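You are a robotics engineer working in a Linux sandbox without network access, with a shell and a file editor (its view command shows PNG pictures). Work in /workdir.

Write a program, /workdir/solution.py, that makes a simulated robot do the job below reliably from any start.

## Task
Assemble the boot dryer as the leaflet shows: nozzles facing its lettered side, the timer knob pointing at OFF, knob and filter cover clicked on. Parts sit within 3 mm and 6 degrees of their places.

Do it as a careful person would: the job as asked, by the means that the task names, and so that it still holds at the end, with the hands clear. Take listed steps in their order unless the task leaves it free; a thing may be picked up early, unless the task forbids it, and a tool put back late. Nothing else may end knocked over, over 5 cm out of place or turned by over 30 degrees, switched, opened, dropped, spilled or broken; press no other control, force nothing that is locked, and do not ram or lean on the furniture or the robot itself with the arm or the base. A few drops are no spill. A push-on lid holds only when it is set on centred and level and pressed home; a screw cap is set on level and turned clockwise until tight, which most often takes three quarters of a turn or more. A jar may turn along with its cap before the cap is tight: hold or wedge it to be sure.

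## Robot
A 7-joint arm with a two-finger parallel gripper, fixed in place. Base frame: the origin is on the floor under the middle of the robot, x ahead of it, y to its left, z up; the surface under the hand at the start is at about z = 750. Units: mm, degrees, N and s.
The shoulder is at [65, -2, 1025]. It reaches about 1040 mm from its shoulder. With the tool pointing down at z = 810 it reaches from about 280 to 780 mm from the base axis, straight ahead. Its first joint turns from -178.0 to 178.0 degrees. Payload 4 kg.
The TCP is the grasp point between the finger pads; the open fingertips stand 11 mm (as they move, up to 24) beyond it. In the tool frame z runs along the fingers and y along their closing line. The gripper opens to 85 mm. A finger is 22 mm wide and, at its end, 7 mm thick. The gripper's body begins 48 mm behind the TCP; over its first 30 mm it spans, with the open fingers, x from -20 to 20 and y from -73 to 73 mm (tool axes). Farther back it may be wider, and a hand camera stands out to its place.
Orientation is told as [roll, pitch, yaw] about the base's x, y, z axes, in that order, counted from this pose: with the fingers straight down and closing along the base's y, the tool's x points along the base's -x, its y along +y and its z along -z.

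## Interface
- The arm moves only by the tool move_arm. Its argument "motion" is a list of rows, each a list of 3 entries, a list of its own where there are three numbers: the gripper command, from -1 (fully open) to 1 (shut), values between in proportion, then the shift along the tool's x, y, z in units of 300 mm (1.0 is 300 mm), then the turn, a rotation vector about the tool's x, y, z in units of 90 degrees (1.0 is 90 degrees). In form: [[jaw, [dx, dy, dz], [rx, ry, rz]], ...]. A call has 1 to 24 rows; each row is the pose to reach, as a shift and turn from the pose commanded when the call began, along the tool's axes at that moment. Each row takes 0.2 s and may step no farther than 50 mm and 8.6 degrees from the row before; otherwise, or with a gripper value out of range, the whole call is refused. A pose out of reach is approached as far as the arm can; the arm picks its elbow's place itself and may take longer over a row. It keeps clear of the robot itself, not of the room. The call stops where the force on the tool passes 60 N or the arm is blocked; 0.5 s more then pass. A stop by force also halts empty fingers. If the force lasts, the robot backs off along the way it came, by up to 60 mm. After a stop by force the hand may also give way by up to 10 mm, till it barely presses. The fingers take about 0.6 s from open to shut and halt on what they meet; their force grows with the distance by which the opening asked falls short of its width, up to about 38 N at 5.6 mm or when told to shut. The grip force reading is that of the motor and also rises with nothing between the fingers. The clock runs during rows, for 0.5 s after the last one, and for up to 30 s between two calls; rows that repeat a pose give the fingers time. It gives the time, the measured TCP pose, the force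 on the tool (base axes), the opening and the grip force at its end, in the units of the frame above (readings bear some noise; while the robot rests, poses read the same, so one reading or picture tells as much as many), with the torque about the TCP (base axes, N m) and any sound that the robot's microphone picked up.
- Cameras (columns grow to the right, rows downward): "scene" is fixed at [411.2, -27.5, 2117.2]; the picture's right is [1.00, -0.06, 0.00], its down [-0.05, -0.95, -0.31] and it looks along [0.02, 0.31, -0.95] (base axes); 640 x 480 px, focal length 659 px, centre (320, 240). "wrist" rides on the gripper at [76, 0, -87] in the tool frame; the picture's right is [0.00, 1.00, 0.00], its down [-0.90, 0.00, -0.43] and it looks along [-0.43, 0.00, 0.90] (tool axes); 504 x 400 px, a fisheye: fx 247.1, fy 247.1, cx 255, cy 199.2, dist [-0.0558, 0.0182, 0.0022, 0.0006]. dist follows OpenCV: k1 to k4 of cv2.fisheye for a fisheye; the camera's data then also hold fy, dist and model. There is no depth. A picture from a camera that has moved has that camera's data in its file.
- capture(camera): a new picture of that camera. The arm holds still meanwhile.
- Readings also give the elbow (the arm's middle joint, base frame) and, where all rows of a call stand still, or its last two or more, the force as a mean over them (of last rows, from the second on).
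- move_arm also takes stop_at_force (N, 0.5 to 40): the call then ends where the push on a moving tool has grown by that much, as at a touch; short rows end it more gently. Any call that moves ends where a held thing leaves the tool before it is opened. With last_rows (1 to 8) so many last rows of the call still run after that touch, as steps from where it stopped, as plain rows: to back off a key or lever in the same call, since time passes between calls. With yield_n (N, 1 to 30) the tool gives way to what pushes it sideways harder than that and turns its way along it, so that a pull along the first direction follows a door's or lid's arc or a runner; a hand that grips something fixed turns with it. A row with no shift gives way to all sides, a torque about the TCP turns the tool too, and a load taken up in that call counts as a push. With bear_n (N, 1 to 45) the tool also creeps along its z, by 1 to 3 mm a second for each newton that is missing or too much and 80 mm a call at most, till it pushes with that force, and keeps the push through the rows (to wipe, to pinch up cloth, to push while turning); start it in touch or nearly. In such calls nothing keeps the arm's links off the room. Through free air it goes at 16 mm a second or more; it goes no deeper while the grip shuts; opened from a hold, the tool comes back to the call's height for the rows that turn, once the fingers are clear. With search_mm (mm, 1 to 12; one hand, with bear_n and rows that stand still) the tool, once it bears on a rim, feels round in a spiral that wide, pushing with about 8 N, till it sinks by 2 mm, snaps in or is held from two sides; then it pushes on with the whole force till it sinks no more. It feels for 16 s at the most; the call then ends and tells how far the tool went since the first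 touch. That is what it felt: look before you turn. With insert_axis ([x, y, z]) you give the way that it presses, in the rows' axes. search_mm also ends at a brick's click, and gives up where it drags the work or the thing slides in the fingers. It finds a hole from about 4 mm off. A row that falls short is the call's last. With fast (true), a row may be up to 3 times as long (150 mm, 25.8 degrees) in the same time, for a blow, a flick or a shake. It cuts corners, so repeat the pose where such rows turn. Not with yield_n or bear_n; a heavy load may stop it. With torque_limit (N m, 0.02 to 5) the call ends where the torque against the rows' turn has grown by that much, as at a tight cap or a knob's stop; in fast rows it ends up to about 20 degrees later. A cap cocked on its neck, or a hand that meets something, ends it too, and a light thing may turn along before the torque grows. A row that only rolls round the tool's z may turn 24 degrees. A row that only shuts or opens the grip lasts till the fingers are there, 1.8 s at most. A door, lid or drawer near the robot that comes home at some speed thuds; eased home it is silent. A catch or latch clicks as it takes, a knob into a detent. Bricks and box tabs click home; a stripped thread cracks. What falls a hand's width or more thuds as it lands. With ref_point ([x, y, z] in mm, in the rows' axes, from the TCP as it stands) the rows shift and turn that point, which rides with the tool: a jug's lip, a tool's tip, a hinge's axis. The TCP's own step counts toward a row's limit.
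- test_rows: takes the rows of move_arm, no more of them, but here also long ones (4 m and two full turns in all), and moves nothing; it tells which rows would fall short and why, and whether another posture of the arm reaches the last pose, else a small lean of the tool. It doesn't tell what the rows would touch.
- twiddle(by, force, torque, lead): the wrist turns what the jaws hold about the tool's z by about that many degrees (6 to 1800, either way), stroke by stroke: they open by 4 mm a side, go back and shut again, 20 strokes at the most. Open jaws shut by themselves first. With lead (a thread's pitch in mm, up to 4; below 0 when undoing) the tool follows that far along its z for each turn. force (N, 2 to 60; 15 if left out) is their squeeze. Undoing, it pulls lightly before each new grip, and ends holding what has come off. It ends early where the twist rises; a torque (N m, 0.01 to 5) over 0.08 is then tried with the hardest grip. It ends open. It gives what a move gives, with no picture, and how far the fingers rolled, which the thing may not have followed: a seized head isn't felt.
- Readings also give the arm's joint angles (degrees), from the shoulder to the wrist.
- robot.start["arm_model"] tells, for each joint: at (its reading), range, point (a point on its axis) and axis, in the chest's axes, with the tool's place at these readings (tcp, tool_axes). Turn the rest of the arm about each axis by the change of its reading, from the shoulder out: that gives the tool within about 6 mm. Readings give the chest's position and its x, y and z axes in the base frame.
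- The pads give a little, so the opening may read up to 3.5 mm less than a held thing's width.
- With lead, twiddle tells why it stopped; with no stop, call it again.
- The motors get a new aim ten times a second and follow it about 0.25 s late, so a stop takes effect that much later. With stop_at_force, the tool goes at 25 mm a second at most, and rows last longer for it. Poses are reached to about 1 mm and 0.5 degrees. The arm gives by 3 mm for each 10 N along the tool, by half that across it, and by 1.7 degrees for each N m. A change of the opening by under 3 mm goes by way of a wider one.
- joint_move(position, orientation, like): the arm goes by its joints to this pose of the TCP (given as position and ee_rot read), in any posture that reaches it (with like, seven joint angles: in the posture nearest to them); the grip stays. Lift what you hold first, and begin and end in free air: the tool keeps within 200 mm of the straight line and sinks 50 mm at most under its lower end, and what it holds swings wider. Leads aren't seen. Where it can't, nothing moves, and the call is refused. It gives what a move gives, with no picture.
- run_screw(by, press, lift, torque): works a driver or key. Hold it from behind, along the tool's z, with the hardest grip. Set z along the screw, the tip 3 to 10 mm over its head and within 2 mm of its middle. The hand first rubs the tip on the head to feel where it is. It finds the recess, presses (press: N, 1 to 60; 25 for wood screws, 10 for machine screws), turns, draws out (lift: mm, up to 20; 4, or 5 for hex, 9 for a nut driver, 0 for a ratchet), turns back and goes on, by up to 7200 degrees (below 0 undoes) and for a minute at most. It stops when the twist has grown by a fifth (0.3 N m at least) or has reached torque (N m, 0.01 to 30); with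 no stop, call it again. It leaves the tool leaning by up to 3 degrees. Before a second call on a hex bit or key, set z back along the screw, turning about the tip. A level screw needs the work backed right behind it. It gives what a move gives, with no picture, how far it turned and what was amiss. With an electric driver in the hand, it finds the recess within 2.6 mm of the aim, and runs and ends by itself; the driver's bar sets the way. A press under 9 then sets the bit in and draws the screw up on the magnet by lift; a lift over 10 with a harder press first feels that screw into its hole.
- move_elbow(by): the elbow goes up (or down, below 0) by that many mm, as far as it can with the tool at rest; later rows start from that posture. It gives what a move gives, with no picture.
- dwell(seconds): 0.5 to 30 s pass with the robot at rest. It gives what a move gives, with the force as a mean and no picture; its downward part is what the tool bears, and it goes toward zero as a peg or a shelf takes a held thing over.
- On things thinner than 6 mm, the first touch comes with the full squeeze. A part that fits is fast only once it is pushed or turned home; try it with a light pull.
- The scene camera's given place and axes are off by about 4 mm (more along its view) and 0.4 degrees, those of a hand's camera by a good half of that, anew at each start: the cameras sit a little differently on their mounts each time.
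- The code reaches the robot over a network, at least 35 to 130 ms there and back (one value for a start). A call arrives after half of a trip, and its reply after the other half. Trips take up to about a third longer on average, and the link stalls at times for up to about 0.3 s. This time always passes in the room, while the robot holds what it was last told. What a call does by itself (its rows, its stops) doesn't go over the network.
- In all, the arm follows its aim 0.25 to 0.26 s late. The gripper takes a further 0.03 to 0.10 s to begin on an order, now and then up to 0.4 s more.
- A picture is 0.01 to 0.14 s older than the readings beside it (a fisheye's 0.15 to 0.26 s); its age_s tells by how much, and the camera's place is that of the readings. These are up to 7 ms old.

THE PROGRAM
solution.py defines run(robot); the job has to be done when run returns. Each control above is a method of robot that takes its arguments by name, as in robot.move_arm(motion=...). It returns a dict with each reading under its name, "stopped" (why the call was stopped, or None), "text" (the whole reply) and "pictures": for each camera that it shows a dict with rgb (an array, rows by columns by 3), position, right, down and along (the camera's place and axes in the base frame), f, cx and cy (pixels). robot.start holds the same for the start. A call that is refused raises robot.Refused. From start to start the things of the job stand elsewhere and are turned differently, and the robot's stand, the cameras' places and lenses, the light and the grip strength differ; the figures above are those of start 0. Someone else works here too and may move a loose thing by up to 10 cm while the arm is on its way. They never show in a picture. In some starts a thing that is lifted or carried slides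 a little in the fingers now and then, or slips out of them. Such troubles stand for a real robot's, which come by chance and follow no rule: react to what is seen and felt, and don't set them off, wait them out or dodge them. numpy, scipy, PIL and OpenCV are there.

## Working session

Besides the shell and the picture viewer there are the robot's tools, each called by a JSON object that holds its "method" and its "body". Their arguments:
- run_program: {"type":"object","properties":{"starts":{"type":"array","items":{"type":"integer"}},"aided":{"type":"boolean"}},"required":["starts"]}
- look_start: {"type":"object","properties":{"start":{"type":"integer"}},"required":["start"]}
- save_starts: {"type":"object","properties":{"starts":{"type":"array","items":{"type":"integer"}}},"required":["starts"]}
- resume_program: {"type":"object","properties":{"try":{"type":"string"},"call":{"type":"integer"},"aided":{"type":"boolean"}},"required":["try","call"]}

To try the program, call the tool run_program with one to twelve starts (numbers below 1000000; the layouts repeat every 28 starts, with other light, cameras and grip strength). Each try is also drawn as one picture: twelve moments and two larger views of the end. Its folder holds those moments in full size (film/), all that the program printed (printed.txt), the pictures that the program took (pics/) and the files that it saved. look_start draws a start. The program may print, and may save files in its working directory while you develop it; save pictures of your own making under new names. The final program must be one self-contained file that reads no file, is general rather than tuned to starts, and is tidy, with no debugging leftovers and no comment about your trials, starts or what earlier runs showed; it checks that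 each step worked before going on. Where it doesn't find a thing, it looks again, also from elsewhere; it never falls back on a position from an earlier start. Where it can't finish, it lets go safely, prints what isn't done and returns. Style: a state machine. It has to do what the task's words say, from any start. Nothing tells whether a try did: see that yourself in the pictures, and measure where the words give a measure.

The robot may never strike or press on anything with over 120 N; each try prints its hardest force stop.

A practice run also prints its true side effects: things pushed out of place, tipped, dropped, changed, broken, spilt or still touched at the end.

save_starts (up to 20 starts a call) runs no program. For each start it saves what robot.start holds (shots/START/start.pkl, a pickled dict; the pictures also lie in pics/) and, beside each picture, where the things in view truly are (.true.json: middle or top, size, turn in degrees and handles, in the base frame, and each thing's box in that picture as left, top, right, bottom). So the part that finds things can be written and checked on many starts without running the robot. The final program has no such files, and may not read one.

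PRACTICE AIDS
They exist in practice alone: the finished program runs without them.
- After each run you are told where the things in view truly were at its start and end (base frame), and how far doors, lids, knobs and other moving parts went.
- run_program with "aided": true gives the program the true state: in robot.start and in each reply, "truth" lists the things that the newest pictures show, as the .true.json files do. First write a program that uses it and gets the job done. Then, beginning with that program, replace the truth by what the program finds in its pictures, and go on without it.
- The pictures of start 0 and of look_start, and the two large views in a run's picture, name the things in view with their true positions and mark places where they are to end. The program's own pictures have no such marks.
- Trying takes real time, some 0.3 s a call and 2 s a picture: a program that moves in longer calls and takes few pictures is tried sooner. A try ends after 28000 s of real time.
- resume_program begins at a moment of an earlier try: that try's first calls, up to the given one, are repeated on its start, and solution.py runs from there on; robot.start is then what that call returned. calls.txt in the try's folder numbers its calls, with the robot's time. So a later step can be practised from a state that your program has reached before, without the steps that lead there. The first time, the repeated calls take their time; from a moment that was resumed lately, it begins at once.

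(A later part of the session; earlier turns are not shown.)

```bash
cd /workdir && cat src/47_fallen.py src/60_arm.py src/65_scene.py
```

```text
# ----------------------------------------------------------------------------
# Finding fallen parts, which may lie in any way on the table or on other things.
# ----------------------------------------------------------------------------

UNSURE = 0.35


def cube(middle, half, cell):
    ticks = span(half, cell)
    return middle + np.stack(np.meshgrid(ticks, ticks, ticks, indexing="ij"), -1)


@lru_cache(maxsize=None)
def attitudes(spins):
    """Rotations about 15 degrees apart, with so many turns about the part's own axis."""
    angles = [(azimuth, tilt, spin) for tilt in range(0, 181, 15)
              for azimuth in np.linspace(0, 360, max(round(24 * np.sin(np.radians(tilt))), 1), endpoint=False)
              for spin in np.linspace(0, 360, spins, endpoint=False)]
    return Rotation.from_euler("ZXZ", angles, degrees=True).as_matrix()


def colour_evidence(view, colour, others):
    """For each pixel, from 0 to 1, whether it shows that colour and no known thing accounts for it."""
    like = view.like(colour) * (1 if np.ptp(colour) else ramp(darkness(view.blurred(0.7)[0], 71), 0.3, 0.55))
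    like = cv2.dilate(np.float32(like), np.ones((3, 3)))
    alike = [(loft, frame) for shape, frame in others for loft in shape.lofts
             if any(band and likeness(np.float32(band), colour) > 0.5 for _, band in loft)]
    covered = np.zeros(like.shape, np.uint8)
    for loft, frame in alike + [(loft, frame) for shape, frame in view.blockers for loft in shape.lofts]:
        pixels = view.project(apply(frame, np.vstack([points for points, _ in loft])))
        cv2.fillConvexPoly(covered, cv2.convexHull(pixels.round().astype(np.int32)), 1)
    return np.where(cv2.dilate(covered, np.ones((5, 5))), np.minimum(like, UNSURE), like)


def poses_by_colour(views, kind, middle, half, floor, others):
    """For each of the likeliest places, the poses in which the part best fills a patch of its colour."""
    evidence = [colour_evidence(view, kind.colour, others) for view in views]

    def coloured(points):
        pixels = [view.project(points) for view in views]
        return np.mean([np.where(view.in_picture(at), sample(image, at), UNSURE)
                        for view, image, at in zip(views, evidence, pixels)], 0, dtype=np.float32)

    shape, cell = kind.shape, 3.0
    space = cube(np.r_[middle[:2], floor + half + 5], half, 6)[:, :, :45]
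    blobs = gaussian_filter(coloured(space), shape.radius / 20, mode="nearest")
    rotations = attitudes(24 if kind is NOZZLE else 1)
    points = (shape.cloud[::len(shape.cloud) // 50] - shape.centre) @ np.swapaxes(rotations, 1, 2)
    shifts = cube(0, 12, cell if len(rotations) < 500 else 2 * cell).reshape(-1, 3)
    for _ in range(4):
        place = space.reshape(-1, 3)[blobs.argmax()]
        if blobs.max() < UNSURE:
            return
        blobs[np.linalg.norm(space - place, axis=-1) < 1.3 * shape.radius] = 0
        nearby = cube(place, shape.radius + 18, cell)
        volume = coloured(nearby) * (nearby[..., 2] > floor - 4)
        strides = np.array(volume.strides) // volume.itemsize
        cells = np.int32((points / cell).round() @ strides) + volume.size // 2
        scores = np.array([volume.ravel()[cells + int(shift @ strides / cell)].mean(1) for shift in shifts])
        best = np.argsort(-scores.max(0))[:40]
        yield [pose(place + shifts[scores[:, k].argmax()] - rotations[k] @ shape.centre, rotations[k]) for k in best]


def tube_likeness(view, centres, axes):
    """Roughly, how well the picture shows the sides and rims of air tubes with these centres and axes."""
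    side = unit(np.cross(axes, view.eye - centres))
    middle = view.project(centres)
    basis = np.stack([view.project(centres + way) - middle for way in (axes, side, np.cross(side, axes))], 1)
    sides = [(along, across, 0) for along in (-24, -2, 20, 42) for across in (-19, 19)]
    rims = [(along, radius * across, radius * towards) for along, radius in ((-48, 14), (-32, 19), (48, 19))
            for across, towards in ((-0.5, 0.87), (0.5, 0.87))]
    pixels = middle[:, None] + np.float32(sides + rims) @ np.float32(basis)
    gx, gy = (sample(image.mean(-1), pixels) for image in view.blurred(1.4)[1:])
    nx, ny = unit(basis[:, 1]).T[..., None]
    across, along = (gx * nx + gy * ny) ** 2, (gx * ny - gy * nx) ** 2
    agreement = np.hstack([across[:, :len(sides)], along[:, len(sides):]]) / (across + along + 8)
    inside = sample(view.like(GREY), middle[:, None] + np.float32([[-20], [10], [35]]) * basis[:, None, 0])
    return np.where(view.in_picture(middle), agreement.mean(1) * inside.mean(1), UNSURE / 2)


def poses_at_rest(views, middle, half, relief):
    """For each of the likeliest places, poses of an air tube that rests on what is there. Its grey is the table's."""
    shape, ticks = TUBE.shape, span(half, 4)
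    places = np.dstack([*np.meshgrid(middle[0] + ticks, middle[1] + ticks), np.zeros((len(ticks),) * 2)]).reshape(-1, 3)
    places = places[relief.room(places) < shape.radius + 1e9]
    found = []
    for azimuth in range(0, 360, 10):
        rotations = np.array([yawed(azimuth) @ turn([tilt, 0, 0]) for tilt in range(0, 181, 10)])
        heights = np.array([relief.resting_heights((shape.cloud - shape.centre) @ rotation.T, middle, ticks).ravel() for rotation in rotations])
        around = np.pad(heights, ((1, 1), (0, 0)), constant_values=-1e9 if azimuth else 1e9)
        tilts, where = np.nonzero((heights <= around[:-2]) & (heights <= around[2:]))
        centres = np.c_[places[where, :2], heights[tilts, where]]
        scores = np.mean([tube_likeness(view, centres, rotations[tilts, :, 2]) for view in views], 0)
        found += [(scores[k], centres[k], rotations[tilts[k]]) for k in np.argsort(-scores)[:300]]
    found.sort(key=lambda match: -match[0])
    for _ in range(8):
        near = [np.linalg.norm(centre - found[0][1]) < 30 for _, centre, _ in found]
        poses = [pose(centre - rotation @ shape.centre, rotation) for _, centre, rotation in itertools.compress(found, near)]
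        yield poses[:6] + [Thing(TUBE, frame).reversed for frame in poses[:3]]
        found = [match for match, taken in zip(found, near) if not taken]


def laid_down(kind, frame, floor):
    """The part in that pose, or in one of its resting poses on the table if that is close to it."""
    part, up = Thing(kind, frame, True), frame[2, :3]
    if kind is not NOZZLE:
        part.frame = frame = frame @ pose(-0 * UP, yawed(heading(up) - 90))
        up = frame[2, :3]
    rest = max(kind.rests, key=lambda rotation: rotation[2] @ up)
    resting = resting_pose(kind, tipped(frame[:3, :3] @ rest[2]) @ frame[:3, :3], part.centre, floor)
    close = np.linalg.norm(apply(resting, kind.shape.corners) - apply(frame, kind.shape.corners), axis=1).max() < 6
    return Thing(kind, resting) if close else part


def find_fallen(views, kind, middle, half, relief, others):
    """Parts of a kind in any pose around a place, as (score, thing)."""
    shape, found, ticks = kind.shape, [], span(4, 2)
    groups = (poses_at_rest(views, middle, half, relief) if kind is TUBE else
              poses_by_colour(views, kind, middle, half, relief.floor, others))
    for starts in groups:
        rough = [best_of(views, (shape, start), slid_about(start, LEVEL, ticks, ticks, ticks), 3) for start in starts]
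        for frame, _ in sorted(rough, key=lambda match: -match[1])[:3]:
            frame = fit(views, (shape, frame), pose(apply(frame, shape.centre)), [4, 4, 4, 8, 8, 8], others, (4, 3, 2, 1.5))
            part = laid_down(kind, frame, relief.floor)
            part.frame, score, weight = refit(views, part, others)
            found.append((score * weight / (weight + 0.2), part))
    return found


# ----------------------------------------------------------------------------
# The arm: what it reaches, and the calls that move it.
# ----------------------------------------------------------------------------

CAMERA_OUTWARD = TOOL_DOWN @ yawed(180)
ROW_SHIFT, ROW_TURN, MOST_ROWS = 45.0, 8.0, 24
LEAST_RADIUS = 190.0    # of the wrist from the robot's column


class Reach:
    """The arm as shoulder, elbow and wrist, with the elbow up."""

    def __init__(self, start):
        model = start["arm_model"]
        points = np.array(model["point"], float)
        self.shoulder = np.array(start["chest position"]) + (*points[0, :2], points[1, 2])
        self.upper, self.fore = np.linalg.norm(points[[3, 5]] - points[[1, 3]], axis=1)
        self.hand = np.linalg.norm(model["tcp"] - points[5])
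        self.longest = self.upper + self.fore - 6
        self.ranges = np.array(model["range"], float) + (3, -3)
        self.ranges[4:] = (-100, 100), (10, self.ranges[5, 1]), self.ranges[6] + (5, -5)

    def wrist(self, tool):
        return tool[..., :3, 3] - self.hand * tool[..., :3, 2]

    def postures(self, tools):
        """For a stack of tool poses: whether the arm can take them, its joint angles, and the elbow's place."""
        span = self.wrist(tools) - self.shoulder
        distance = np.linalg.norm(span, axis=1)
        length = np.clip(distance, self.upper - self.fore + 1, self.longest)
        raised = np.arccos((self.upper ** 2 + length ** 2 - self.fore ** 2) / (2 * self.upper * length))
        bend = np.degrees(np.arccos((length ** 2 - self.upper ** 2 - self.fore ** 2) / (2 * self.upper * self.fore)))
        swing, pitch = heading(span), np.degrees(np.arccos(span[:, 2] / distance) - raised)
        upper_arm, forearm = (Rotation.from_euler("ZY", np.c_[swing, down], degrees=True) for down in (pitch, pitch + bend))
        hand = forearm.inv().as_matrix() @ tools[:, :3, :3]
        joints = np.c_[swing, pitch, 0 * swing, bend, -heading(hand[:, :, 2]), tilt_of(hand), heading(hand[:, 2])]
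        possible = (length == distance) & (np.hypot(span[:, 0], span[:, 1]) > LEAST_RADIUS)
        possible &= np.all((joints >= self.ranges[:, 0]) & (joints <= self.ranges[:, 1]), 1)
        return possible, joints, self.shoulder + upper_arm.apply(UP * self.upper)

    def posture(self, tool):
        return tuple(values[0] for values in self.postures(tool[None]))

    def attainable(self, tool):
        """A pose near this one that the arm can take: drawn in or out, and less twisted if need be."""
        polar = self.polar(tool)
        easy = np.r_[polar[:3], 0, 25, polar[5] / 2]
        for values in np.linspace(polar, easy, 21):
            tool = self.from_polar(*values)
            span = self.wrist(tool) - self.shoulder
            radius = np.hypot(*span[:2])
            farthest = np.sqrt(max((self.longest - 1) ** 2 - span[2] ** 2, 0))
            tool = shifted(tool, np.r_[span[:2], 0] * (min(max(radius, LEAST_RADIUS + 10), farthest) / radius - 1))
            if self.posture(tool)[0]:
                break
        return tool

    def polar(self, tool):
        """Bearing, distance and height from the shoulder; lean (sideways, outward) and twist."""
        span = tool[:3, 3] - self.shoulder
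        local = yawed(-heading(span)) @ tool[:3, :3]
        axis = unit(np.cross(-UP, local[:, 2])) * (180 - tilt_of(local))
        twist = heading(turn(-axis) @ local[:, 0])
        return np.array([heading(span), np.hypot(*span[:2]), tool[2, 3], axis[0], -axis[1], twist])

    def from_polar(self, bearing, distance, height, sideways=0.0, outward=0.0, twist=0.0):
        position = np.r_[self.shoulder[:2], height] + yawed(bearing) @ (distance, 0, 0)
        return pose(position, yawed(bearing) @ turn([sideways, -outward, 0]) @ yawed(twist) @ CAMERA_OUTWARD)

    def arc(self, start, goal):
        """Poses on a way round the shoulder."""
        return [self.attainable(self.from_polar(*values)) for values in np.linspace(self.polar(start), self.polar(goal), 9)[1:]]

    def track(self, start, goal, step, via=()):
        """Level poses from start to goal, turning on the way so that the wrist never winds past its stop."""
        first, last = self.polar(start), self.polar(goal)
        corners = np.array([start[:3, 3], *via, goal[:3, 3]]) - self.shoulder
        run = np.r_[0, np.cumsum(flat_distance(corners[1:], corners[:-1]) + 1e-6)]
        bearing, _, _, sideways, outward, twist = last - first
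        steps = int(max(run[-1] / step, np.linalg.norm([sideways, outward, bearing + twist]) / (ROW_TURN - 1))) + 1
        places = np.array([np.interp(np.linspace(0, run[-1], steps + 1), run, corners[:, k]) for k in (0, 1)]).T
        return np.array([self.from_polar(heading(place), np.hypot(*place), first[2], *lean)
                         for place, lean in zip(places, np.linspace(first[3:], last[3:], steps + 1))])


def straight(start, goal, step=ROW_SHIFT):
    """Evenly spaced poses after start, up to goal."""
    shift, angle = goal[:3, 3] - start[:3, 3], turn_vector(start[:3, :3].T @ goal[:3, :3])
    steps = int(max(np.linalg.norm(shift) / step, np.linalg.norm(angle) / ROW_TURN)) + 1
    return [pose(start[:3, 3] + shift * k / steps, start[:3, :3] @ turn(angle * k / steps))
            for k in range(1, steps + 1)]


def backed_off(tool, distance):
    return shifted(tool, -distance * tool[..., :3, 2])


class Arm:
    """Moves the robot. Poses are in the frame in which the wrist camera's place is given."""

    def __init__(self, robot):
        self.robot, self.reading = robot, robot.start
        self.reach = Reach(robot.start)
        self.lens = np.zeros(7)
        self.offset = np.zeros(3)
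        self.jaw = -1.0
        self.clicked = False

    @property
    def tool(self):
        rotation = Rotation.from_euler("xyz", self.reading["ee_rot"], degrees=True).as_matrix() @ TOOL_DOWN
        return pose(self.reading["position"] + self.offset, rotation)

    @property
    def opening(self):
        return self.reading["width"]

    @property
    def push(self):
        """The force with which the surroundings hold the tool up."""
        return self.reading["wrist_force"][2]

    def look(self):
        view = View(self.robot.capture(camera="wrist")["pictures"]["wrist"], self.lens, self.opening)
        self.offset = view.tool[:3, 3] - self.reading["position"]
        return view

    def send(self, poses, **options):
        back = inverse(self.tool)
        rows = [[self.jaw, ((back @ p)[:3, 3] / 300).tolist(), (turn_vector(back @ p) / 90).tolist()] for p in poses]
        self.reading = self.robot.move_arm(motion=rows, **options)
        sounds = "".join(line for line in self.reading["text"].splitlines() if line.startswith("heard"))
        self.clicked |= "snap" in sounds or "click" in sounds
        return not self.reading["stopped"]

    def follow(self, path, step=ROW_SHIFT, **options):
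        """Go through the poses and come to rest. False if the arm was stopped or fell short."""
        path = list(path)
        while path:
            rows = []
            while path and len(rows) < MOST_ROWS - 2:
                leg = straight(rows[-1] if rows else self.tool, path[0], step)
                room = MOST_ROWS - 2 - len(rows)
                rows += leg[:room]
                if len(leg) <= room:
                    path.pop(0)
            if not self.send(rows + rows[-1:] * 2, **options):
                return False
            miss = inverse(self.tool) @ rows[-1]
            if np.linalg.norm(miss[:3, 3]) > 12 or np.linalg.norm(turn_vector(miss)) > 4:
                return False
        return True

    def settle(self, goal):
        """Go to a near pose, and correct until the tool is well within a millimetre of it."""
        for _ in range(3):
            if not self.follow([goal], 10, stop_at_force=8) or flat_distance(self.tool[:3, 3], goal[:3, 3]) < 0.8:
                break

    def feel_down(self, force, radius):
        """Bear down on a rim and feel round until the held thing sinks in."""
        self.send([self.tool] * 4, bear_n=force, search_mm=radius, insert_axis=(-self.tool[2, :3]).tolist())

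    def push_down(self, distance, force, step=1.0):
        self.follow([shifted(self.tool, -distance * UP)], step, stop_at_force=max(force - max(self.push, 0), 2))

    def ease_off(self):
        """Rise until the tool hardly presses; the arm gives by 0.3 mm for each newton."""
        if self.push > 2:
            self.follow([shifted(self.tool, 0.3 * self.push * UP)])

    def raise_elbow(self):
        possible, _, elbow = self.reach.posture(self.tool)
        sag = elbow[2] - self.reading["elbow"][2]
        if possible and sag > 30:
            self.reading = self.robot.move_elbow(by=float(sag))

    def mend_posture(self):
        """The elbow and the upper arm's roll drift in long moves. Only for use in free air."""
        self.raise_elbow()
        if abs(self.reading["joint angles"][2]) > 30:
            self.jump(self.tool)

    def set_opening(self, opening):
        """Takes effect with the next move."""
        self.jaw = float(np.clip(1 - 2 * opening / FULL_OPENING, -1, 1))

    def grip(self, opening, at=None):
        self.set_opening(opening)
        return self.send([self.tool if at is None else at] * 5)

    def jump(self, goal):
        """Go by the joints, into the elbow-up posture."""
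        possible, joints, _ = self.reach.posture(goal)
        if not possible:
            return False
        angles = Rotation.from_matrix(goal[:3, :3] @ TOOL_DOWN).as_euler("xyz", degrees=True)
        try:
            self.reading = self.robot.joint_move(position=(goal[:3, 3] - self.offset).tolist(),
                                                 orientation=angles.tolist(), like=joints.tolist())
        except self.robot.Refused:
            return False
        return not self.reading["stopped"]


# ----------------------------------------------------------------------------
# What is known of the table.
# ----------------------------------------------------------------------------

CLUTTER_HEIGHT = 40.0
FARTHEST_ASTRAY = 250.0     # beyond the kit's area
RELIEF_HALF, RELIEF_CELL = 800.0, 2.0


def disc(radius, cell):
    return cv2.getStructuringElement(cv2.MORPH_ELLIPSE, (2 * int(radius / cell) + 1,) * 2)


@dataclass
class Scene:
    base: np.ndarray = None
    leaflet: np.ndarray = None
    loose: list = field(default_factory=list)
    filled: list = field(default_factory=list)
    clutter: np.ndarray = field(default_factory=lambda: np.zeros((0, 3)))
    borders: np.ndarray = None      # of the area that the kit stands on, which is surely table

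    @property
    def floor(self):
        return self.base[2, 3]

    @property
    def dryer(self):
        return dryer_shape(tuple(self.filled)), self.base

    def bodies(self, without=None):
        leaflet = [] if self.leaflet is None else [(LEAFLET.shape, self.leaflet)]
        return [self.dryer, *leaflet, *(part.body for part in self.loose if part is not without)]

    def place_of(self, seat):
        return self.base @ seat.frame

    def open_seats(self):
        """The empty seats of the first unfinished step."""
        remaining = ([seat for seat in step if seat not in self.filled] for step in STEPS)
        return next((seats for seats in remaining if seats), [])

    def missing(self, kind):
        needed = sum(seat.kind is kind for seat in SEATS if seat not in self.filled)
        return needed - sum(part.kind is kind for part in self.loose)

    @property
    def complete(self):
        return all(self.missing(kind) <= 0 for kind in PART_KINDS)

    def on_deck(self, point):
        return bool(np.all(np.abs(apply(inverse(self.base), point)[:2]) < DECK_HALF + 5))

    def inside(self, points):
        """How far the points lie within the kit's area."""
        return -np.max(points[..., :2] @ self.borders[:, :2].T + self.borders[:, 2], -1)

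    def is_clutter(self, point):
        return np.sum(flat_distance(self.clutter, point) < 12) > 15

    def has_room_for(self, part):
        """Whether a part could be there, given the table and the other things."""
        seated = [Thing(seat.kind, self.place_of(seat)) for seat in self.filled]
        buried = self.on_deck(part.centre) and part.centre[2] < self.floor + DECK_HEIGHT
        astray = self.borders is not None and self.inside(part.centre) < -FARTHEST_ASTRAY
        return not buried and not astray and all(
            np.linalg.norm(part.centre - other.centre) > 28 for other in self.loose + seated)

    def add(self, part):
        self.loose.append(part)
        self.clutter = self.clutter[flat_distance(self.clutter, part.centre) > part.kind.shape.radius]

    def set_aside(self, part):
        """Treat something that was taken for a part as clutter."""
        self.loose.remove(part)
        self.clutter = np.vstack([self.clutter, apply(part.frame, part.kind.shape.cloud)])

    def note_obstacle(self, tool, opening):
        tips = [(0, side * (opening / 2 + 4), tip_length(opening)) for side in (-1, 1)]
        self.clutter = np.vstack([self.clutter, apply(tool, tips)])

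    def map_table(self, table):
        """Note the kit's area, and the things on the table that are no part of the kit."""
        fixed = [apply(frame, shape.corners) for shape, frame in self.bodies()[:len(self.bodies()) - len(self.loose)]]
        self.borders = ConvexHull(np.vstack([*fixed, *(part.centre for part in self.loose)])[:, :2]).equations
        covered = np.zeros(table.times_seen.shape, np.uint8)
        for part in self.loose:
            cells = (apply(part.frame, part.kind.shape.corners) - table.points[0, 0])[:, :2] / CELL
            cv2.fillConvexPoly(covered, cv2.convexHull(cells.round().astype(np.int32)), 1)
        bare, covered = table.bare(), cv2.dilate(covered, disc(14, CELL)) > 0
        labels = cv2.connectedComponents(cv2.erode(np.uint8(bare), disc(4, CELL)))[1]
        near_base = (flat_distance(table.points, self.base[:3, 3]) < 200) & (labels > 0)
        top = np.uint8(labels == np.bincount(labels[near_base], minlength=2)[1:].argmax() + 1)
        outline = cv2.fillConvexPoly(np.zeros_like(top), cv2.convexHull(cv2.findNonZero(top)), 1) > 0
        strange = np.uint8(outline & ~bare & ~covered & (table.times_seen > 1))
        self.clutter = table.points[cv2.morphologyEx(strange, cv2.MORPH_OPEN, disc(8, CELL)) > 0] + CLUTTER_HEIGHT * UP


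class Relief:
    """How high things stand on the table, on a grid."""

    def __init__(self, scene, points):
        self.floor, self.corner = scene.floor, scene.base[:2, 3] - RELIEF_HALF
        self.heights = np.zeros((int(2 * RELIEF_HALF / RELIEF_CELL),) * 2, np.float32)
        np.maximum.at(self.heights, self.cells(points), points[:, 2] - self.floor)
        self.heights = cv2.morphologyEx(self.heights, cv2.MORPH_CLOSE, disc(6, RELIEF_CELL))
        self._grown = {}

    def cells(self, points):
        index = np.clip((points[..., :2] - self.corner) / RELIEF_CELL, 0, len(self.heights) - 1).astype(np.int32)
        return index[..., 1], index[..., 0]

    def shortfall(self, points, margin):
        """How far each set of points would have to rise to clear everything by the margin."""
        if margin not in self._grown:
            raised = np.where(self.heights > 0, self.heights + np.float32(0.7 * margin), np.float32(2.5))
            self._grown[margin] = cv2.dilate(raised, disc(margin, RELIEF_CELL)) + np.float32(self.floor)
        return (self._grown[margin][self.cells(points)] - points[..., 2]).max(-1)

    def resting_heights(self, points, middle, ticks):
        """The height of the origin of a cloud of points that is let down at each place of a square grid."""
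        points = points[np.argsort(points[:, 2])]
        points = points[np.unique((points[:, :2] / 5).round(), axis=0, return_index=True)[1]]
        stride = round((ticks[1] - ticks[0]) / RELIEF_CELL)
        padded, size = np.pad(self.heights, 200), stride * len(ticks)
        corners = np.int32((points[:, :2] + middle[:2] + ticks[0] - self.corner) / RELIEF_CELL) + 200
        heights = np.zeros((len(ticks),) * 2, np.float32)
        for (column, row), depth in zip(corners, np.float32(points[:, 2])):
            np.maximum(heights, padded[row:row + size:stride, column:column + size:stride] - depth, out=heights)
        return heights + self.floor

    def room(self, points):
        """The distance from each point to the nearest thing."""
        return cv2.distanceTransform(np.uint8(self.heights == 0), cv2.DIST_L2, 5)[self.cells(points)] * RELIEF_CELL
```

```bash
cd /workdir && cat src/70_plan.py
```

```text
# ----------------------------------------------------------------------------
# Planning: grasps, places to put a part, and ways between them.
# ----------------------------------------------------------------------------

LEAST_GAP = 4
GAP_COSTS = ((16, 0.3), (12, 0.6), (8, 1.2), (LEAST_GAP, 4.0))     # for having less than that gap
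STOPOVER_COST = 5.0
MOST_LEAN = 72.0
PARTS_TOP = 100.0       # no loose part stands taller
SURVEY_HEIGHT = 315.0   # of the TCP over the table; clears the leaflets
CARRYING_GAP = 30.0     # under a carried part: it has not far to fall, and room to slide
LOOK_HEIGHT = 15.0      # above a seat's hover height, for the first look at it
WITHDRAWAL = 60.0       # of the open hand from a part that it has let go
SPINS = np.array([pose(rotation=yawed(angle)) for angle in range(0, 360, 15)])
NO_WAY = np.inf


@lru_cache(maxsize=32)
def hand_points(opening):
    """Points on the surface of the hand."""
    points = []
    for boxes, spacing in ((finger_boxes(opening)[:-2], 12), (finger_boxes(opening)[-2:] + HOUSING_BOXES, 24)):
        for low, high in boxes:
            ticks = [np.linspace(a, b, int((b - a) / spacing) + 2) for a, b in zip(low, high)]
            grid = np.array(list(itertools.product(*ticks)))
            points.append(grid[np.any((grid == low) | (grid == high), 1)])
    return np.vstack(points)


def hand_gap(tool, opening, points):
    """The distance from the hand to the nearest of the points."""
    low, high = np.array(finger_boxes(opening) + HOUSING_BOXES, float).transpose(1, 0, 2)[:, :, None]
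    local = apply(inverse(tool), points)
    return np.linalg.norm(np.maximum(np.maximum(low - local, local - high), 0), axis=-1).min()


@dataclass
class Grasps:
    """Tool poses in a part's frame. Those of one family differ only by a turn about the part's axis."""
    tools: np.ndarray
    costs: np.ndarray
    families: np.ndarray

    def best_kin(self, costs):
        """For each grasp, the index of the cheapest one in its family."""
        order = np.lexsort((costs, self.families))
        return order[np.searchsorted(self.families[order], self.families)]


@lru_cache(maxsize=None)
def grasps_of(kind):
    """The grasps with the pads flat on the part's sides."""
    def fits(tool):
        return (hand_gap(tool, kind.width + 6, kind.shape.cloud) > 0.5 and
                all(hand_gap(backed_off(tool, back), kind.width + 12, kind.shape.cloud) > 2.5 for back in (20, 40)))

    found = []
    for (rank, hold), lean in itertools.product(enumerate(kind.holds), range(-180, 180, 10)):
        section = pose((0, -hold.ahead, hold.height), turn([hold.tilt, 0, 0]))
        tools = backed_off(section @ SPINS @ pose(rotation=turn([0, lean, 0]) @ TOOL_DOWN),
                           tip_length(kind.width) - hold.overshoot)
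        if kind is NOZZLE:
            found += [([tool], 0.6 * rank) for tool in (tools if hold.round else tools[6::12]) if fits(tool)]
        elif fits(tools[0]):
            found.append((tools, 0.6 * rank))
    rows = [(tool, cost, family) for family, (tools, cost) in enumerate(found) for tool in tools]
    return Grasps(*map(np.array, zip(*rows)))


def hover_height(seat):
    return (seat.hover if seat else 5) + LOOK_HEIGHT


@dataclass
class Transfer:
    """A plan to take a part to a seat, or to a place on the table if seat is None."""
    part: Thing
    grip: np.ndarray        # the part's pose in the tool frame
    opening: float          # of the fingers as they come down around it
    goal: np.ndarray        # the part's pose in its place
    seat: Seat
    cost: float

    @property
    def pick(self):
        return self.part.frame @ inverse(self.grip)

    @property
    def release(self):
        return self.goal @ inverse(self.grip)

    @property
    def hover(self):
        return shifted(self.release, hover_height(self.seat) * UP)


class Planner:
    """Plans the handling of one part (or none) among the other things as they stand now."""

    def __init__(self, reach, scene, part=None):
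        self.reach, self.scene, self.part = reach, scene, part
        points = np.vstack([apply(frame, shape.cloud) for shape, frame in scene.bodies(part)])
        suspects = [scene.clutter]
        if not scene.complete:      # a lost part may be anywhere on top of the dryer
            suspects.append(apply(scene.base, scene.dryer[0].cloud) + PARTS_TOP * UP)
        self.known, self.all = Relief(scene, points), Relief(scene, np.vstack([points, *suspects]))

    # ---- costs of stacks of tool poses -------------------------------------

    def arm_points(self, tools, opening):
        """Points on the hand and on the underside of the forearm."""
        wrists, elbows = self.reach.wrist(tools), self.reach.postures(tools)[2]
        axis = np.linspace(wrists, (wrists + elbows) / 2, 5, axis=1)
        underside = np.vstack([ring(55, 0, sides=8), ring(40, -40, sides=8), ring(0, -55, sides=1)])
        forearm = (axis[:, :, None] + underside).reshape(len(tools), -1, 3)
        return np.hstack([apply(tools, hand_points(round(opening))), forearm])

    def strain(self, tools):
        """The cost of poses by their lean and by how near they take the arm to its limits."""
        possible, joints, _ = self.reach.postures(tools)
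        lean, bend, twist = 180 - tilt_of(tools), joints[:, 3], np.abs(joints[:, 6])
        costs = ((lean / 30) ** 2 + 2 * np.maximum(-tools[:, 2, 0], 0) + ramp(bend, 35, 15) + ramp(bend, 130, 142)
                 + 0.2 * (twist / 180) ** 2 + ramp(twist, 140, 170))
        for nearby in (backed_off(tools, 70), shifted(tools, 45 * UP)):
            possible &= self.reach.postures(nearby)[0]
        return np.where(possible & (lean < MOST_LEAN), costs, NO_WAY)

    def handling(self, tools, opening):
        """The cost of coming to these poses, or of leaving them, along the fingers."""
        costs = self.strain(tools)
        tight = np.flatnonzero(costs < NO_WAY)
        if len(tight):
            points = np.hstack([self.arm_points(backed_off(tools[tight], back), opening) for back in (0, 30, 65)])
            for relief, (gap, cost) in zip((self.all,) * len(GAP_COSTS) + (self.known,), (*GAP_COSTS, (LEAST_GAP, NO_WAY))):
                short = relief.shortfall(points, gap) > 0
                tight, points = tight[short], points[short]
                costs[tight] += cost
        return costs

    def let_go_heights(self, tools):
        """How far above its place the part has to be let go, so that the fingers stay clear."""
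        points = apply(tools, hand_points(round(self.part.kind.width + 12)))
        return np.maximum(self.known.shortfall(points, LEAST_GAP) + 0.01, 0)

    def placing(self, tools, seat, most_fall):
        """The cost of putting the part down with these poses."""
        costs = self.strain(tools)
        fair = np.flatnonzero(costs < NO_WAY)
        heights = self.let_go_heights(tools[fair]) if most_fall else np.zeros(len(fair))
        costs[fair] = self.handling(shifted(tools[fair], np.minimum(heights, most_fall)[:, None] * UP),
                                    self.part.kind.width + 12) + heights / (10 if seat else 2)
        return costs

    def seating(self, grasps, seat):
        """For each grasp, the cost of seating the part and the tool's pose for it."""
        tools = self.scene.place_of(seat) @ grasps.tools
        costs = self.placing(tools, seat, 0 if seat.kind.clicks else seat.depth - 7)
        kin = slice(None) if seat.kind.directed else grasps.best_kin(costs)
        return costs[kin], tools[kin]

    def picking(self, frame):
        """For each of the part's grasps, the cost of taking it so and the opening to come with."""
        grasps = grasps_of(self.part.kind)
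        openings = np.minimum(self.part.kind.width + np.array([24, 12]), FULL_OPENING)
        costs = np.array([self.handling(frame @ grasps.tools, opening) + k for k, opening in enumerate(openings)])
        sight = np.linspace(CAMERA_IN_TOOL[:3, 3], (0, 0, 15), 12)[:-3]
        blind = self.known.shortfall(apply(frame @ grasps.tools, sight), 8) > 0
        return costs.min(0) + grasps.costs + 2 * blind, openings[costs.argmin(0)]

    # ---- ways to the seat --------------------------------------------------

    def table_grid(self, spacing, inside):
        ticks = span(RELIEF_HALF, spacing)
        places = self.scene.base[:3, 3] + [(x, y, 0) for x in ticks for y in ticks]
        return places[self.scene.inside(places) > inside]

    @cached_property
    def spots(self):
        """Free places on the table: where the part is, and the roomiest ones near it."""
        part, places = self.part, self.table_grid(15, 25)
        room = self.all.room(places)
        merit = np.minimum(room, 120) - 0.1 * flat_distance(places, part.centre)
        fallen = not part.upright and self.all.room(part.centre) > part.kind.shape.radius + 8
        chosen = [part.centre] if fallen and self.scene.inside(part.centre) > 0 else []
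        for k in np.argsort(-merit):
            if len(chosen) < 8 and room[k] > part.kind.shape.radius + 15 and all(
                    flat_distance(places[k], other) > 70 for other in chosen):
                chosen.append(places[k])
        return chosen

    @cached_property
    def stopovers(self):
        """Resting poses of the part at the free places."""
        part, kind = self.part, self.part.kind
        rotations = list(SPINS[:None if kind is NOZZLE else 1, :3, :3])
        if not part.upright:
            lying = max(kind.rests, key=lambda rest: rest[2] @ part.frame[2, :3]) if kind is NOZZLE else ON_SIDE
            rotations += list(SPINS[::2, :3, :3] @ lying)
        return [Thing(kind, resting_pose(kind, rotation, spot, self.scene.floor))
                for spot in self.spots for rotation in rotations]

    def setting_down(self, grasps, most_fall=0):
        """For each stopover and grasp, the cost of that pose, and the best grasp of the same family."""
        costs = np.array([self.placing(stop.frame @ grasps.tools, None, most_fall) for stop in self.stopovers])
        return costs, np.array([grasps.best_kin(row) for row in costs])

    def costs_onward(self, seat):
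        """For each stopover, the cost of the way from there to the seat."""
        grasps = grasps_of(self.part.kind)
        costs, kin = self.setting_down(grasps)
        seating = self.seating(grasps, seat)[0]
        seating = np.array([seating[grasps.best_kin(seating)] + (0 if stop.ready else NO_WAY) for stop in self.stopovers])
        onward = np.full(len(costs), NO_WAY)
        for _ in range(2):
            by_table = (np.take_along_axis(costs, kin, 1) + onward[:, None]).min(0)
            onward = (costs + grasps.costs + np.minimum(seating, by_table)).min(1) + STOPOVER_COST
        return onward

    def to_seat(self, grasps, picking, openings, seat):
        """The best transfer straight to the seat; its cost is NO_WAY if there is none."""
        costs, tools = self.seating(grasps, seat)
        k = np.argmin(costs + picking)
        grip = inverse(grasps.tools[k])
        return Transfer(self.part, grip, openings[k], tools[k] @ grip, seat, costs[k] + picking[k])

    def to_table(self, grasps, picking, openings, onward, most_fall=0):
        """The best transfer to a stopover, given the cost of going on from each."""
        costs, kin = self.setting_down(grasps, most_fall)
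        ways = np.array([flat_distance(stop.centre, self.part.centre) / 300 for stop in self.stopovers])
        costs = np.take_along_axis(costs, kin, 1) + picking + (onward + ways)[:, None]
        stop, k = np.unravel_index(costs.argmin(), costs.shape)
        grip = inverse(grasps.tools[k])
        release = self.stopovers[stop].frame @ grasps.tools[kin[stop, k]]
        return Transfer(self.part, grip, openings[k], release @ grip, None, costs[stop, k])

    def direct(self, seat):
        picking, openings = self.picking(self.part.frame)
        way = flat_distance(self.part.centre, self.scene.place_of(seat)[:3, 3]) / 300
        return self.to_seat(grasps_of(self.part.kind), picking + (way if self.part.ready else NO_WAY), openings, seat)

    def indirect(self, seat):
        return self.to_table(grasps_of(self.part.kind), *self.picking(self.part.frame), self.costs_onward(seat))

    def out_of_the_way(self, place):
        """A transfer that clears the part away from a place."""
        onward = [NO_WAY if flat_distance(stop.centre, place) < 150 else 3 * (not stop.upright) for stop in self.stopovers]
        return self.to_table(grasps_of(self.part.kind), *self.picking(self.part.frame), np.array(onward))

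    def as_held(self, move, seat):
        """The best way on for a part that is already in the hand: to the seat if one is given, or to the table."""
        spins = SPINS[:1 if self.part.kind is NOZZLE else None]
        grasps = Grasps(spins @ inverse(move.grip), None, np.zeros(len(spins), int))
        picking, openings = np.r_[0, np.full(len(spins) - 1, NO_WAY)], [move.opening] * len(spins)
        if seat:
            return self.to_seat(grasps, picking, openings, seat)
        onward = np.array([8.0 * (not stop.upright) for stop in self.stopovers])
        return self.to_table(grasps, picking, openings, onward, 15)

    # ---- ways through the air ----------------------------------------------

    def standoff(self, tool):
        """The pose behind a grasp from which the hand looks, clear above the loose parts."""
        rise = self.scene.floor + PARTS_TOP + 12 - apply(tool, hand_points(FULL_OPENING))[:, 2].min()
        choices = (backed_off(tool, back) for back in np.linspace(np.clip(rise / -tool[2, 2], 70, 125), 70, 4))
        return next((choice for choice in choices if self.reach.posture(choice)[0]), backed_off(tool, 70))

    def lift(self, tools, opening, grip=None):
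        """How far the poses must rise: a load stays low, an empty hand above all loose parts."""
        points = self.arm_points(tools, opening)
        if grip is None:
            height = PARTS_TOP + 35
        else:
            height, points = CARRYING_GAP, np.hstack([points, apply(tools @ grip, self.part.kind.shape.cloud[::3])])
        return np.maximum(self.all.shortfall(points, 18) + 12, self.scene.floor + height - points[..., 2].min(1))

    def cleared(self, tool, opening, grip=None):
        """A pose near this one that is attainable and clear of everything."""
        for _ in range(3):
            tool = self.reach.attainable(shifted(tool, max(self.lift(tool[None], opening, grip)[0], 0) * UP))
        return tool

    def against_table(self, tool, grip):
        """A pose near this one from which the camera sees the held part with bare table behind it."""
        centre = apply(tool @ grip, self.part.kind.shape.centre)
        ray = unit(centre - apply(tool, CAMERA_IN_TOOL[:3, 3]))
        behind = centre + ray * min((centre[2] - self.scene.floor) / max(-ray[2], 0.1), 250)
        places = self.table_grid(20, 0)
        place = places[np.argmax(np.minimum(self.all.room(places), 55) - 0.15 * flat_distance(places, behind))]
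        return self.cleared(shifted(tool, (place - behind) * (1, 1, 0)), self.part.kind.width, grip)

    def viewpoints(self, target, distance, styles):
        """Free tool poses that look at target, one for each (sideways lean, outward lean, twist)."""
        bearing = heading(target - self.reach.shoulder)
        aim = CAMERA_IN_TOOL[:3, 3] + turn([0, -14, 0]) @ UP * distance
        for style in styles:
            rotation = self.reach.from_polar(bearing, 0, 0, *style)[:3, :3]
            tool = pose(target - rotation @ aim, rotation)
            if self.scene.borders is not None and self.scene.inside(tool[:3, 3]) < -120:
                tool[2, 3] = max(tool[2, 3], self.scene.floor + SURVEY_HEIGHT)
            yield self.cleared(self.reach.attainable(tool), FULL_OPENING)

    def route(self, start, goal, opening, step, grip=None):
        """Poses that rise from start and lead to above goal. A load goes where a fall would do least harm."""
        def way(via):
            tools = self.reach.track(start, goal, step, via)
            heights = np.r_[start[2, 3], start[2, 3] + self.lift(tools, opening, grip), goal[2, 3]]
            heights = np.max([heights[:-2], heights[1:-1], heights[2:]], 0)
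            run = np.cumsum(np.r_[0, flat_distance(tools[1:, :3, 3], tools[:-1, :3, 3]) + 5])
            tools[:, 2, 3] = np.max(heights - np.abs(run - run[:, None]), 1)
            harm = 1 + 20 * ~self.reach.postures(tools)[0] + (tools[:, 2, 3] - min(start[2, 3], goal[2, 3])) / 40
            if grip is not None:
                places = apply(tools @ grip, self.part.kind.shape.centre[None])[:, 0]
                harm *= 1 + ramp(self.scene.inside(places), 50, -50) + (self.all.heights[self.all.cells(places)] > 0)
            return np.trapezoid(harm, run), tools

        detours = [] if self.scene.borders is None else self.table_grid(150 if grip is None else 60, 0)
        length = flat_distance(start[:3, 3], goal[:3, 3])
        ways = [way([place]) for place in detours
                if flat_distance(start[:3, 3], place) + flat_distance(place, goal[:3, 3]) < 1.5 * length + 50]
        tools = min([way([]), *ways], key=lambda option: option[0])[1]
        possible = self.reach.postures(tools)[0]
        return [tool if fine else self.cleared(tool, opening, grip) for tool, fine in zip(tools, possible)]


def plan_next(reach, scene, parts, seat):
    """The next transfer towards filling the seat with one of the parts, or None."""
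    def cheapest(moves):
        return min((move for move in moves if move.cost < NO_WAY), key=lambda move: move.cost, default=None)

    planners = [Planner(reach, scene, part) for part in parts]
    moves = [planner.direct(seat) for planner in planners]
    if min(move.cost for move in moves) > STOPOVER_COST + 2:
        moves += [planner.indirect(seat) for planner in planners if planner.spots]
    if cheapest(moves):
        return cheapest(moves)
    place = parts[0].centre
    neighbours = [other for other in scene.loose if 0 < flat_distance(other.centre, place) < 150]
    for other in sorted(neighbours, key=lambda other: flat_distance(other.centre, place)):
        planner = Planner(reach, scene, other)
        if planner.spots and (move := cheapest([planner.out_of_the_way(place)])):
            return move
    return None
```

```bash
cd /workdir && sed -n 1,280p src/80_job.py
```

```text
# ----------------------------------------------------------------------------
# The job, as a state machine. Each state is a method that returns the next state.
# ----------------------------------------------------------------------------

TABLE_HEIGHT = 750.0
SURVEY_HALF = 520.0
CONVINCING, DOUBTFUL = 0.48, 0.27
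AIM_TOLERANCE = 3.0
FREE_STEP, LOADED_STEP = 40.0, 20.0     # per row
MOST_SETBACKS = 20                      # for one seat
TRIES_PER_GRASP = 3
ALL_ROUND = ((-15, 10, 100), (0, 40, 0), (0, 0, 0), (15, 10, -100))     # from the left, near, far and right


class State(Enum):
    UNFOLD = auto()
    FIND_BASE = auto()
    SURVEY = auto()
    CHOOSE = auto()
    SEARCH = auto()
    FIND_DRYER = auto()
    APPROACH = auto()
    GRASP = auto()
    CARRY = auto()
    ALIGN = auto()
    MEASURE = auto()
    REPLAN = auto()
    LOWER = auto()
    TURN = auto()
    PRESS = auto()
    RELEASE = auto()
    INSPECT = auto()
    REVIEW = auto()
    GIVE_UP = auto()
    WITHDRAW = auto()
    DONE = auto()


class Assembly:
    def __init__(self, robot):
        self.arm, self.scene = Arm(robot), Scene()
        self.reach = self.arm.reach
        self.move = None        # the transfer in progress
        self.gauge = None       # only while a part is in the hand
        self.views = []         # of the part that is about to be grasped
        self.hints = []         # places to look at for missing parts
        self.misses = 0         # failed tries to seat the part with this grasp
        self.setbacks = 0
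        self.reviews = 0

    def run(self):
        state = State.UNFOLD
        while state is not State.DONE:
            try:
                state = getattr(self, state.name.lower())()
            except self.arm.robot.Refused as refusal:
                ending = state in (State.GIVE_UP, State.WITHDRAW)
                state = State.DONE if ending else self.setback(f"a call was refused: {refusal}", State.GIVE_UP)

    def setback(self, what, then):
        print(f"Setback: {what}.")
        self.setbacks += 1
        return then if self.setbacks <= MOST_SETBACKS else State.GIVE_UP

    # ---- moving ------------------------------------------------------------

    @property
    def holding(self):
        return self.gauge is not None

    def planner(self):
        return Planner(self.reach, self.scene, self.move.part if self.holding else None)

    def travel(self, goal):
        arm = self.arm
        if self.holding:
            step, opening, grip = LOADED_STEP, self.move.part.kind.width, self.move.grip
        else:
            step, opening, grip = FREE_STEP, FULL_OPENING * (1 - arm.jaw) / 2, None
        if not arm.follow(self.planner().route(arm.tool, goal, opening, step, grip), step + 5):
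            return False
        arm.raise_elbow() if self.holding else arm.mend_posture()
        return arm.follow([goal], step)

    def back_away(self):
        self.arm.follow([self.reach.attainable(backed_off(self.arm.tool, WITHDRAWAL))], LOADED_STEP)

    def rise(self, height):
        self.arm.follow([self.reach.attainable(shifted(self.arm.tool, height * UP))], LOADED_STEP)

    def let_go(self):
        self.arm.ease_off()
        self.arm.grip(self.move.part.kind.width + 12)
        self.gauge = None
        self.back_away()

    def still_holding(self):
        return self.arm.opening > self.move.part.kind.width - 8

    def dropped(self):
        part, arm = self.move.part, self.arm
        self.gauge = None
        self.lose(part, apply(arm.tool @ self.move.grip, part.kind.shape.centre))
        arm.grip(FULL_OPENING)
        self.back_away()
        return self.setback(f"the {part.kind.name} slipped out of the fingers", State.CHOOSE)

    # ---- looking -----------------------------------------------------------

    def look_at(self, target, distance, styles):
        views = []
        if not self.holding:
            self.arm.set_opening(FULL_OPENING)
        for tool in self.planner().viewpoints(target, distance, styles):
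            if self.travel(tool):
                views.append(self.arm.look())
        return views

    def look_from_above(self, *polar):
        arm, goal = self.arm, self.reach.attainable(self.reach.from_polar(*polar))
        raised = self.reach.attainable(shifted(arm.tool, max(goal[2, 3] - arm.tool[2, 3], 0) * UP))
        if not arm.follow([raised, *self.reach.arc(raised, goal)]):
            arm.jump(goal)
        arm.mend_posture()
        return arm.look()

    def adopt(self, views, middle, half, fallen):
        """Add missing parts that the views show; note doubtful ones as places to look at."""
        scene = self.scene
        for kind in (NOZZLE, COVER, EXTENSION, TUBE, FILTER, KNOB):
            if scene.missing(kind) <= 0:
                continue
            found = find_parts(views, kind, kind.rests if fallen else [UPRIGHT], middle, half, scene.floor,
                               scene.bodies(), 12)
            for score, part in sorted(found, key=lambda f: flat_distance(f[1].centre, middle) / 2000 - f[0]):
                score -= 0.12 * scene.is_clutter(part.centre)
                if scene.missing(kind) > 0 and score > DOUBTFUL and scene.has_room_for(part):
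                    if score > CONVINCING:
                        scene.add(part)
                    else:
                        self.hints.append(part.centre)

    def lose(self, part, *places):
        self.scene.loose.remove(part)
        self.hints += [*places, part.centre]

    def held_bodies(self, view):
        return [(self.move.part.kind.shape, view.tool @ self.move.grip)] if self.holding else []

    def parts_in_place(self, view, focus):
        """Check the loose parts around focus against a new picture, and forget those that have gone."""
        scene, unchanged = self.scene, True
        for part in [part for part in scene.loose if flat_distance(part.centre, focus) < 190]:
            frame, score, seen = refit([view], part, scene.bodies(part))
            if seen > 0.6 and score < DOUBTFUL:
                print(f"The {part.kind.name} is no longer where it was.")
                self.lose(part)
                unchanged = False
        return unchanged

    def dryer_in_place(self, view, about=None):
        """Check the dryer against a new picture; with about, also refine its pose around that point."""
        scene = self.scene
        others = scene.bodies(self.move.part if self.holding else None)[1:] + self.held_bodies(view)
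        pivot = scene.base if about is None else pose(about)
        frame = fit([view], scene.dryer, pivot, [3, 3, 0, 0, 0, 1], others)
        score, seen = quality([view], (scene.dryer[0], frame), others)
        if about is not None and score > CONVINCING and seen > 0.4:
            self.relocate_dryer(frame)
        return score > DOUBTFUL or seen < 0.4

    def relocate_dryer(self, frame):
        if self.move and self.move.seat:
            self.move.goal = frame @ inverse(self.scene.base) @ self.move.goal
        self.scene.base = frame

    def seated_pose(self, views, seat):
        """The pose of the part in a seat, or None if the views do not show it there."""
        kind, frame, others = seat.kind, self.scene.place_of(seat), self.scene.bodies()
        if kind is FILTER:      # black in a dark well it has no outline, but it hides the well's rim
            return frame if quality(views, (WELL_RIM, self.scene.base))[0] < 0.55 else None
        if kind is NOZZLE:
            frame = scan(views, kind.shape, turned_about(frame, frame[:3, 3], span(40, 5)), 0, 2, others)[0]
        frame = fit(views, (kind.shape, frame), frame, [0.6, 0.6, 0.6, 0.3, 0.3, 5 * (kind is NOZZLE)], others)
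        score, seen = quality(views, (kind.shape, frame), others)
        if score < DOUBTFUL and seen > 0.5:
            return None
        aims = [pointer_heading(view, frame) for view in views] if kind is KNOB else []
        aims = [wrap(aim + 90) for aim in aims if aim is not None]
        return frame @ pose(rotation=yawed(np.median(aims))) if aims else frame

    def fault_at(self, views, seat):
        """What is wrong with the part in a seat, or None. A part that points the wrong way counts as loose."""
        scene = self.scene
        frame = self.seated_pose(views, seat)
        if frame is None:
            self.hints = [scene.place_of(seat)[:3, 3]]
            return f"the {seat.kind.name} is not in its seat"
        askew = wrap(heading(frame[:, 0]) - heading(scene.base[:, 0]))
        if seat.kind.directed and abs(askew) > AIM_TOLERANCE:
            scene.add(Thing(seat.kind, frame))
            return f"the {seat.kind.name} is turned by {askew:.0f} degrees"
        return None

    # ---- states: finding things --------------------------------------------

    def unfold(self):
        """Rise above everything on the table and turn the camera outward."""
        arm = self.arm
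        arm.look()
        arm.follow([shifted(arm.tool, max(TABLE_HEIGHT + SURVEY_HEIGHT + 60 - arm.tool[2, 3], 0) * UP)])
        bearing = self.reach.polar(arm.tool)[0]
        for distance in (450, 400, 500):
            if arm.jump(self.reach.from_polar(bearing, distance, TABLE_HEIGHT + SURVEY_HEIGHT + 50, 0, 30)):
                break
        return State.FIND_BASE

    def find_base(self):
        bearing = self.reach.polar(self.arm.tool)[0]
        for outward, change in itertools.product((30, 45), (0, 35, -35, -70, 70, 105, -105)):
            polar = np.clip(bearing + change, -165, 165), 450, TABLE_HEIGHT + SURVEY_HEIGHT + 30, 0, outward
            self.arm.jump(self.reach.from_polar(*polar))
            self.scene.base = find_base([self.look_from_above(*polar)], TABLE_HEIGHT)
            if self.scene.base is not None:
                return State.SURVEY
        return self.setback("the base was not found", State.GIVE_UP)

    def survey(self):
        """Look all round the base, calibrate the camera on it, and map the table."""
        scene, lens = self.scene, self.arm.lens
        bearing, distance = self.reach.polar(scene.base @ pose(rotation=TOOL_DOWN))[:2]
        aside, height = np.degrees(220 / distance), scene.floor + SURVEY_HEIGHT
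        views = [self.look_from_above(bearing + side * aside, reach, height, 0, outward, twist)
                 for side, reach, outward, twist in (
                     (0, distance - 80, 15, 100), (1, distance - 120, 25, 0), (1.2, 330, 15, 0), (-1.2, 330, 15, 0),
                     (-1, distance - 120, 25, 0), (0, distance - 80, 15, -100), (0, distance - 150, 25, 0))]
        base = find_base(views[-1:], scene.floor)
        if base is None:
            return self.setback("the base is no longer where it was", State.FIND_BASE)

        def calibrate(frame, pictures):
            return fit(pictures, (BASE.shape, frame), frame, [20, 20, 10, 0, 0, 10], reaches=(5, 3, 2, 1.5, 1.5),
                       lens_slack=[3, 3, 3, 0.4, 0.4, 0.4, 0.5])

        scene.base = calibrate(base, views)
        scene.leaflet = find_leaflet([views[k] for k in (0, 1, 4, 5)], scene.base)
        scene.base = calibrate(scene.base, views + self.look_at(
            apply(scene.base, (0, 0, DECK_HEIGHT)), 230, ((0, 30, 0), (20, 10, 120), (-20, 10, -120))))
        if quality(views, scene.dryer)[0] < 0.6:
            lens[:] = 0
            return self.setback("the pictures of the base do not agree", State.SURVEY)
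        fixed = scene.bodies()
        self.adopt(views, scene.base[:3, 3], SURVEY_HALF, False)
        scene.map_table(TableMap(views, scene.base[:3, 3], SURVEY_HALF, scene.floor, fixed))
        return State.CHOOSE

    def search(self):
        """Look for missing parts: first where they were last seen, then all round the base."""
        scene = self.scene
        around = [apply(scene.base, yawed(angle) @ (radius, 0, 0))
                  for radius in (230, 430) for angle in range(0, 360, 45)]
        if self.hints:
            around.sort(key=lambda place: flat_distance(place, self.hints[0]))
        visited = []
        while not scene.complete and (self.hints or around):
            target = np.r_[(self.hints or around).pop(0)[:2], scene.floor]
            worthwhile = scene.inside(target) > -FARTHEST_ASTRAY / 2 and 200 < flat_distance(target, self.reach.shoulder) < 1000
            if worthwhile and all(flat_distance(target, place) > 50 for place in visited):
                visited.append(target)
                views = self.look_at(target, 320, ALL_ROUND)
                if views:
                    if not self.dryer_in_place(views[0]):
                        return State.FIND_DRYER
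                    self.parts_in_place(views[0], target)
                    self.adopt(views, target, 260, True)
        self.hints = []
        kind = scene.open_seats()[0].kind
        if all(part.kind is not kind for part in scene.loose):
            return self.setback(f"the {kind.name} was not found", State.GIVE_UP)
        return State.CHOOSE
```

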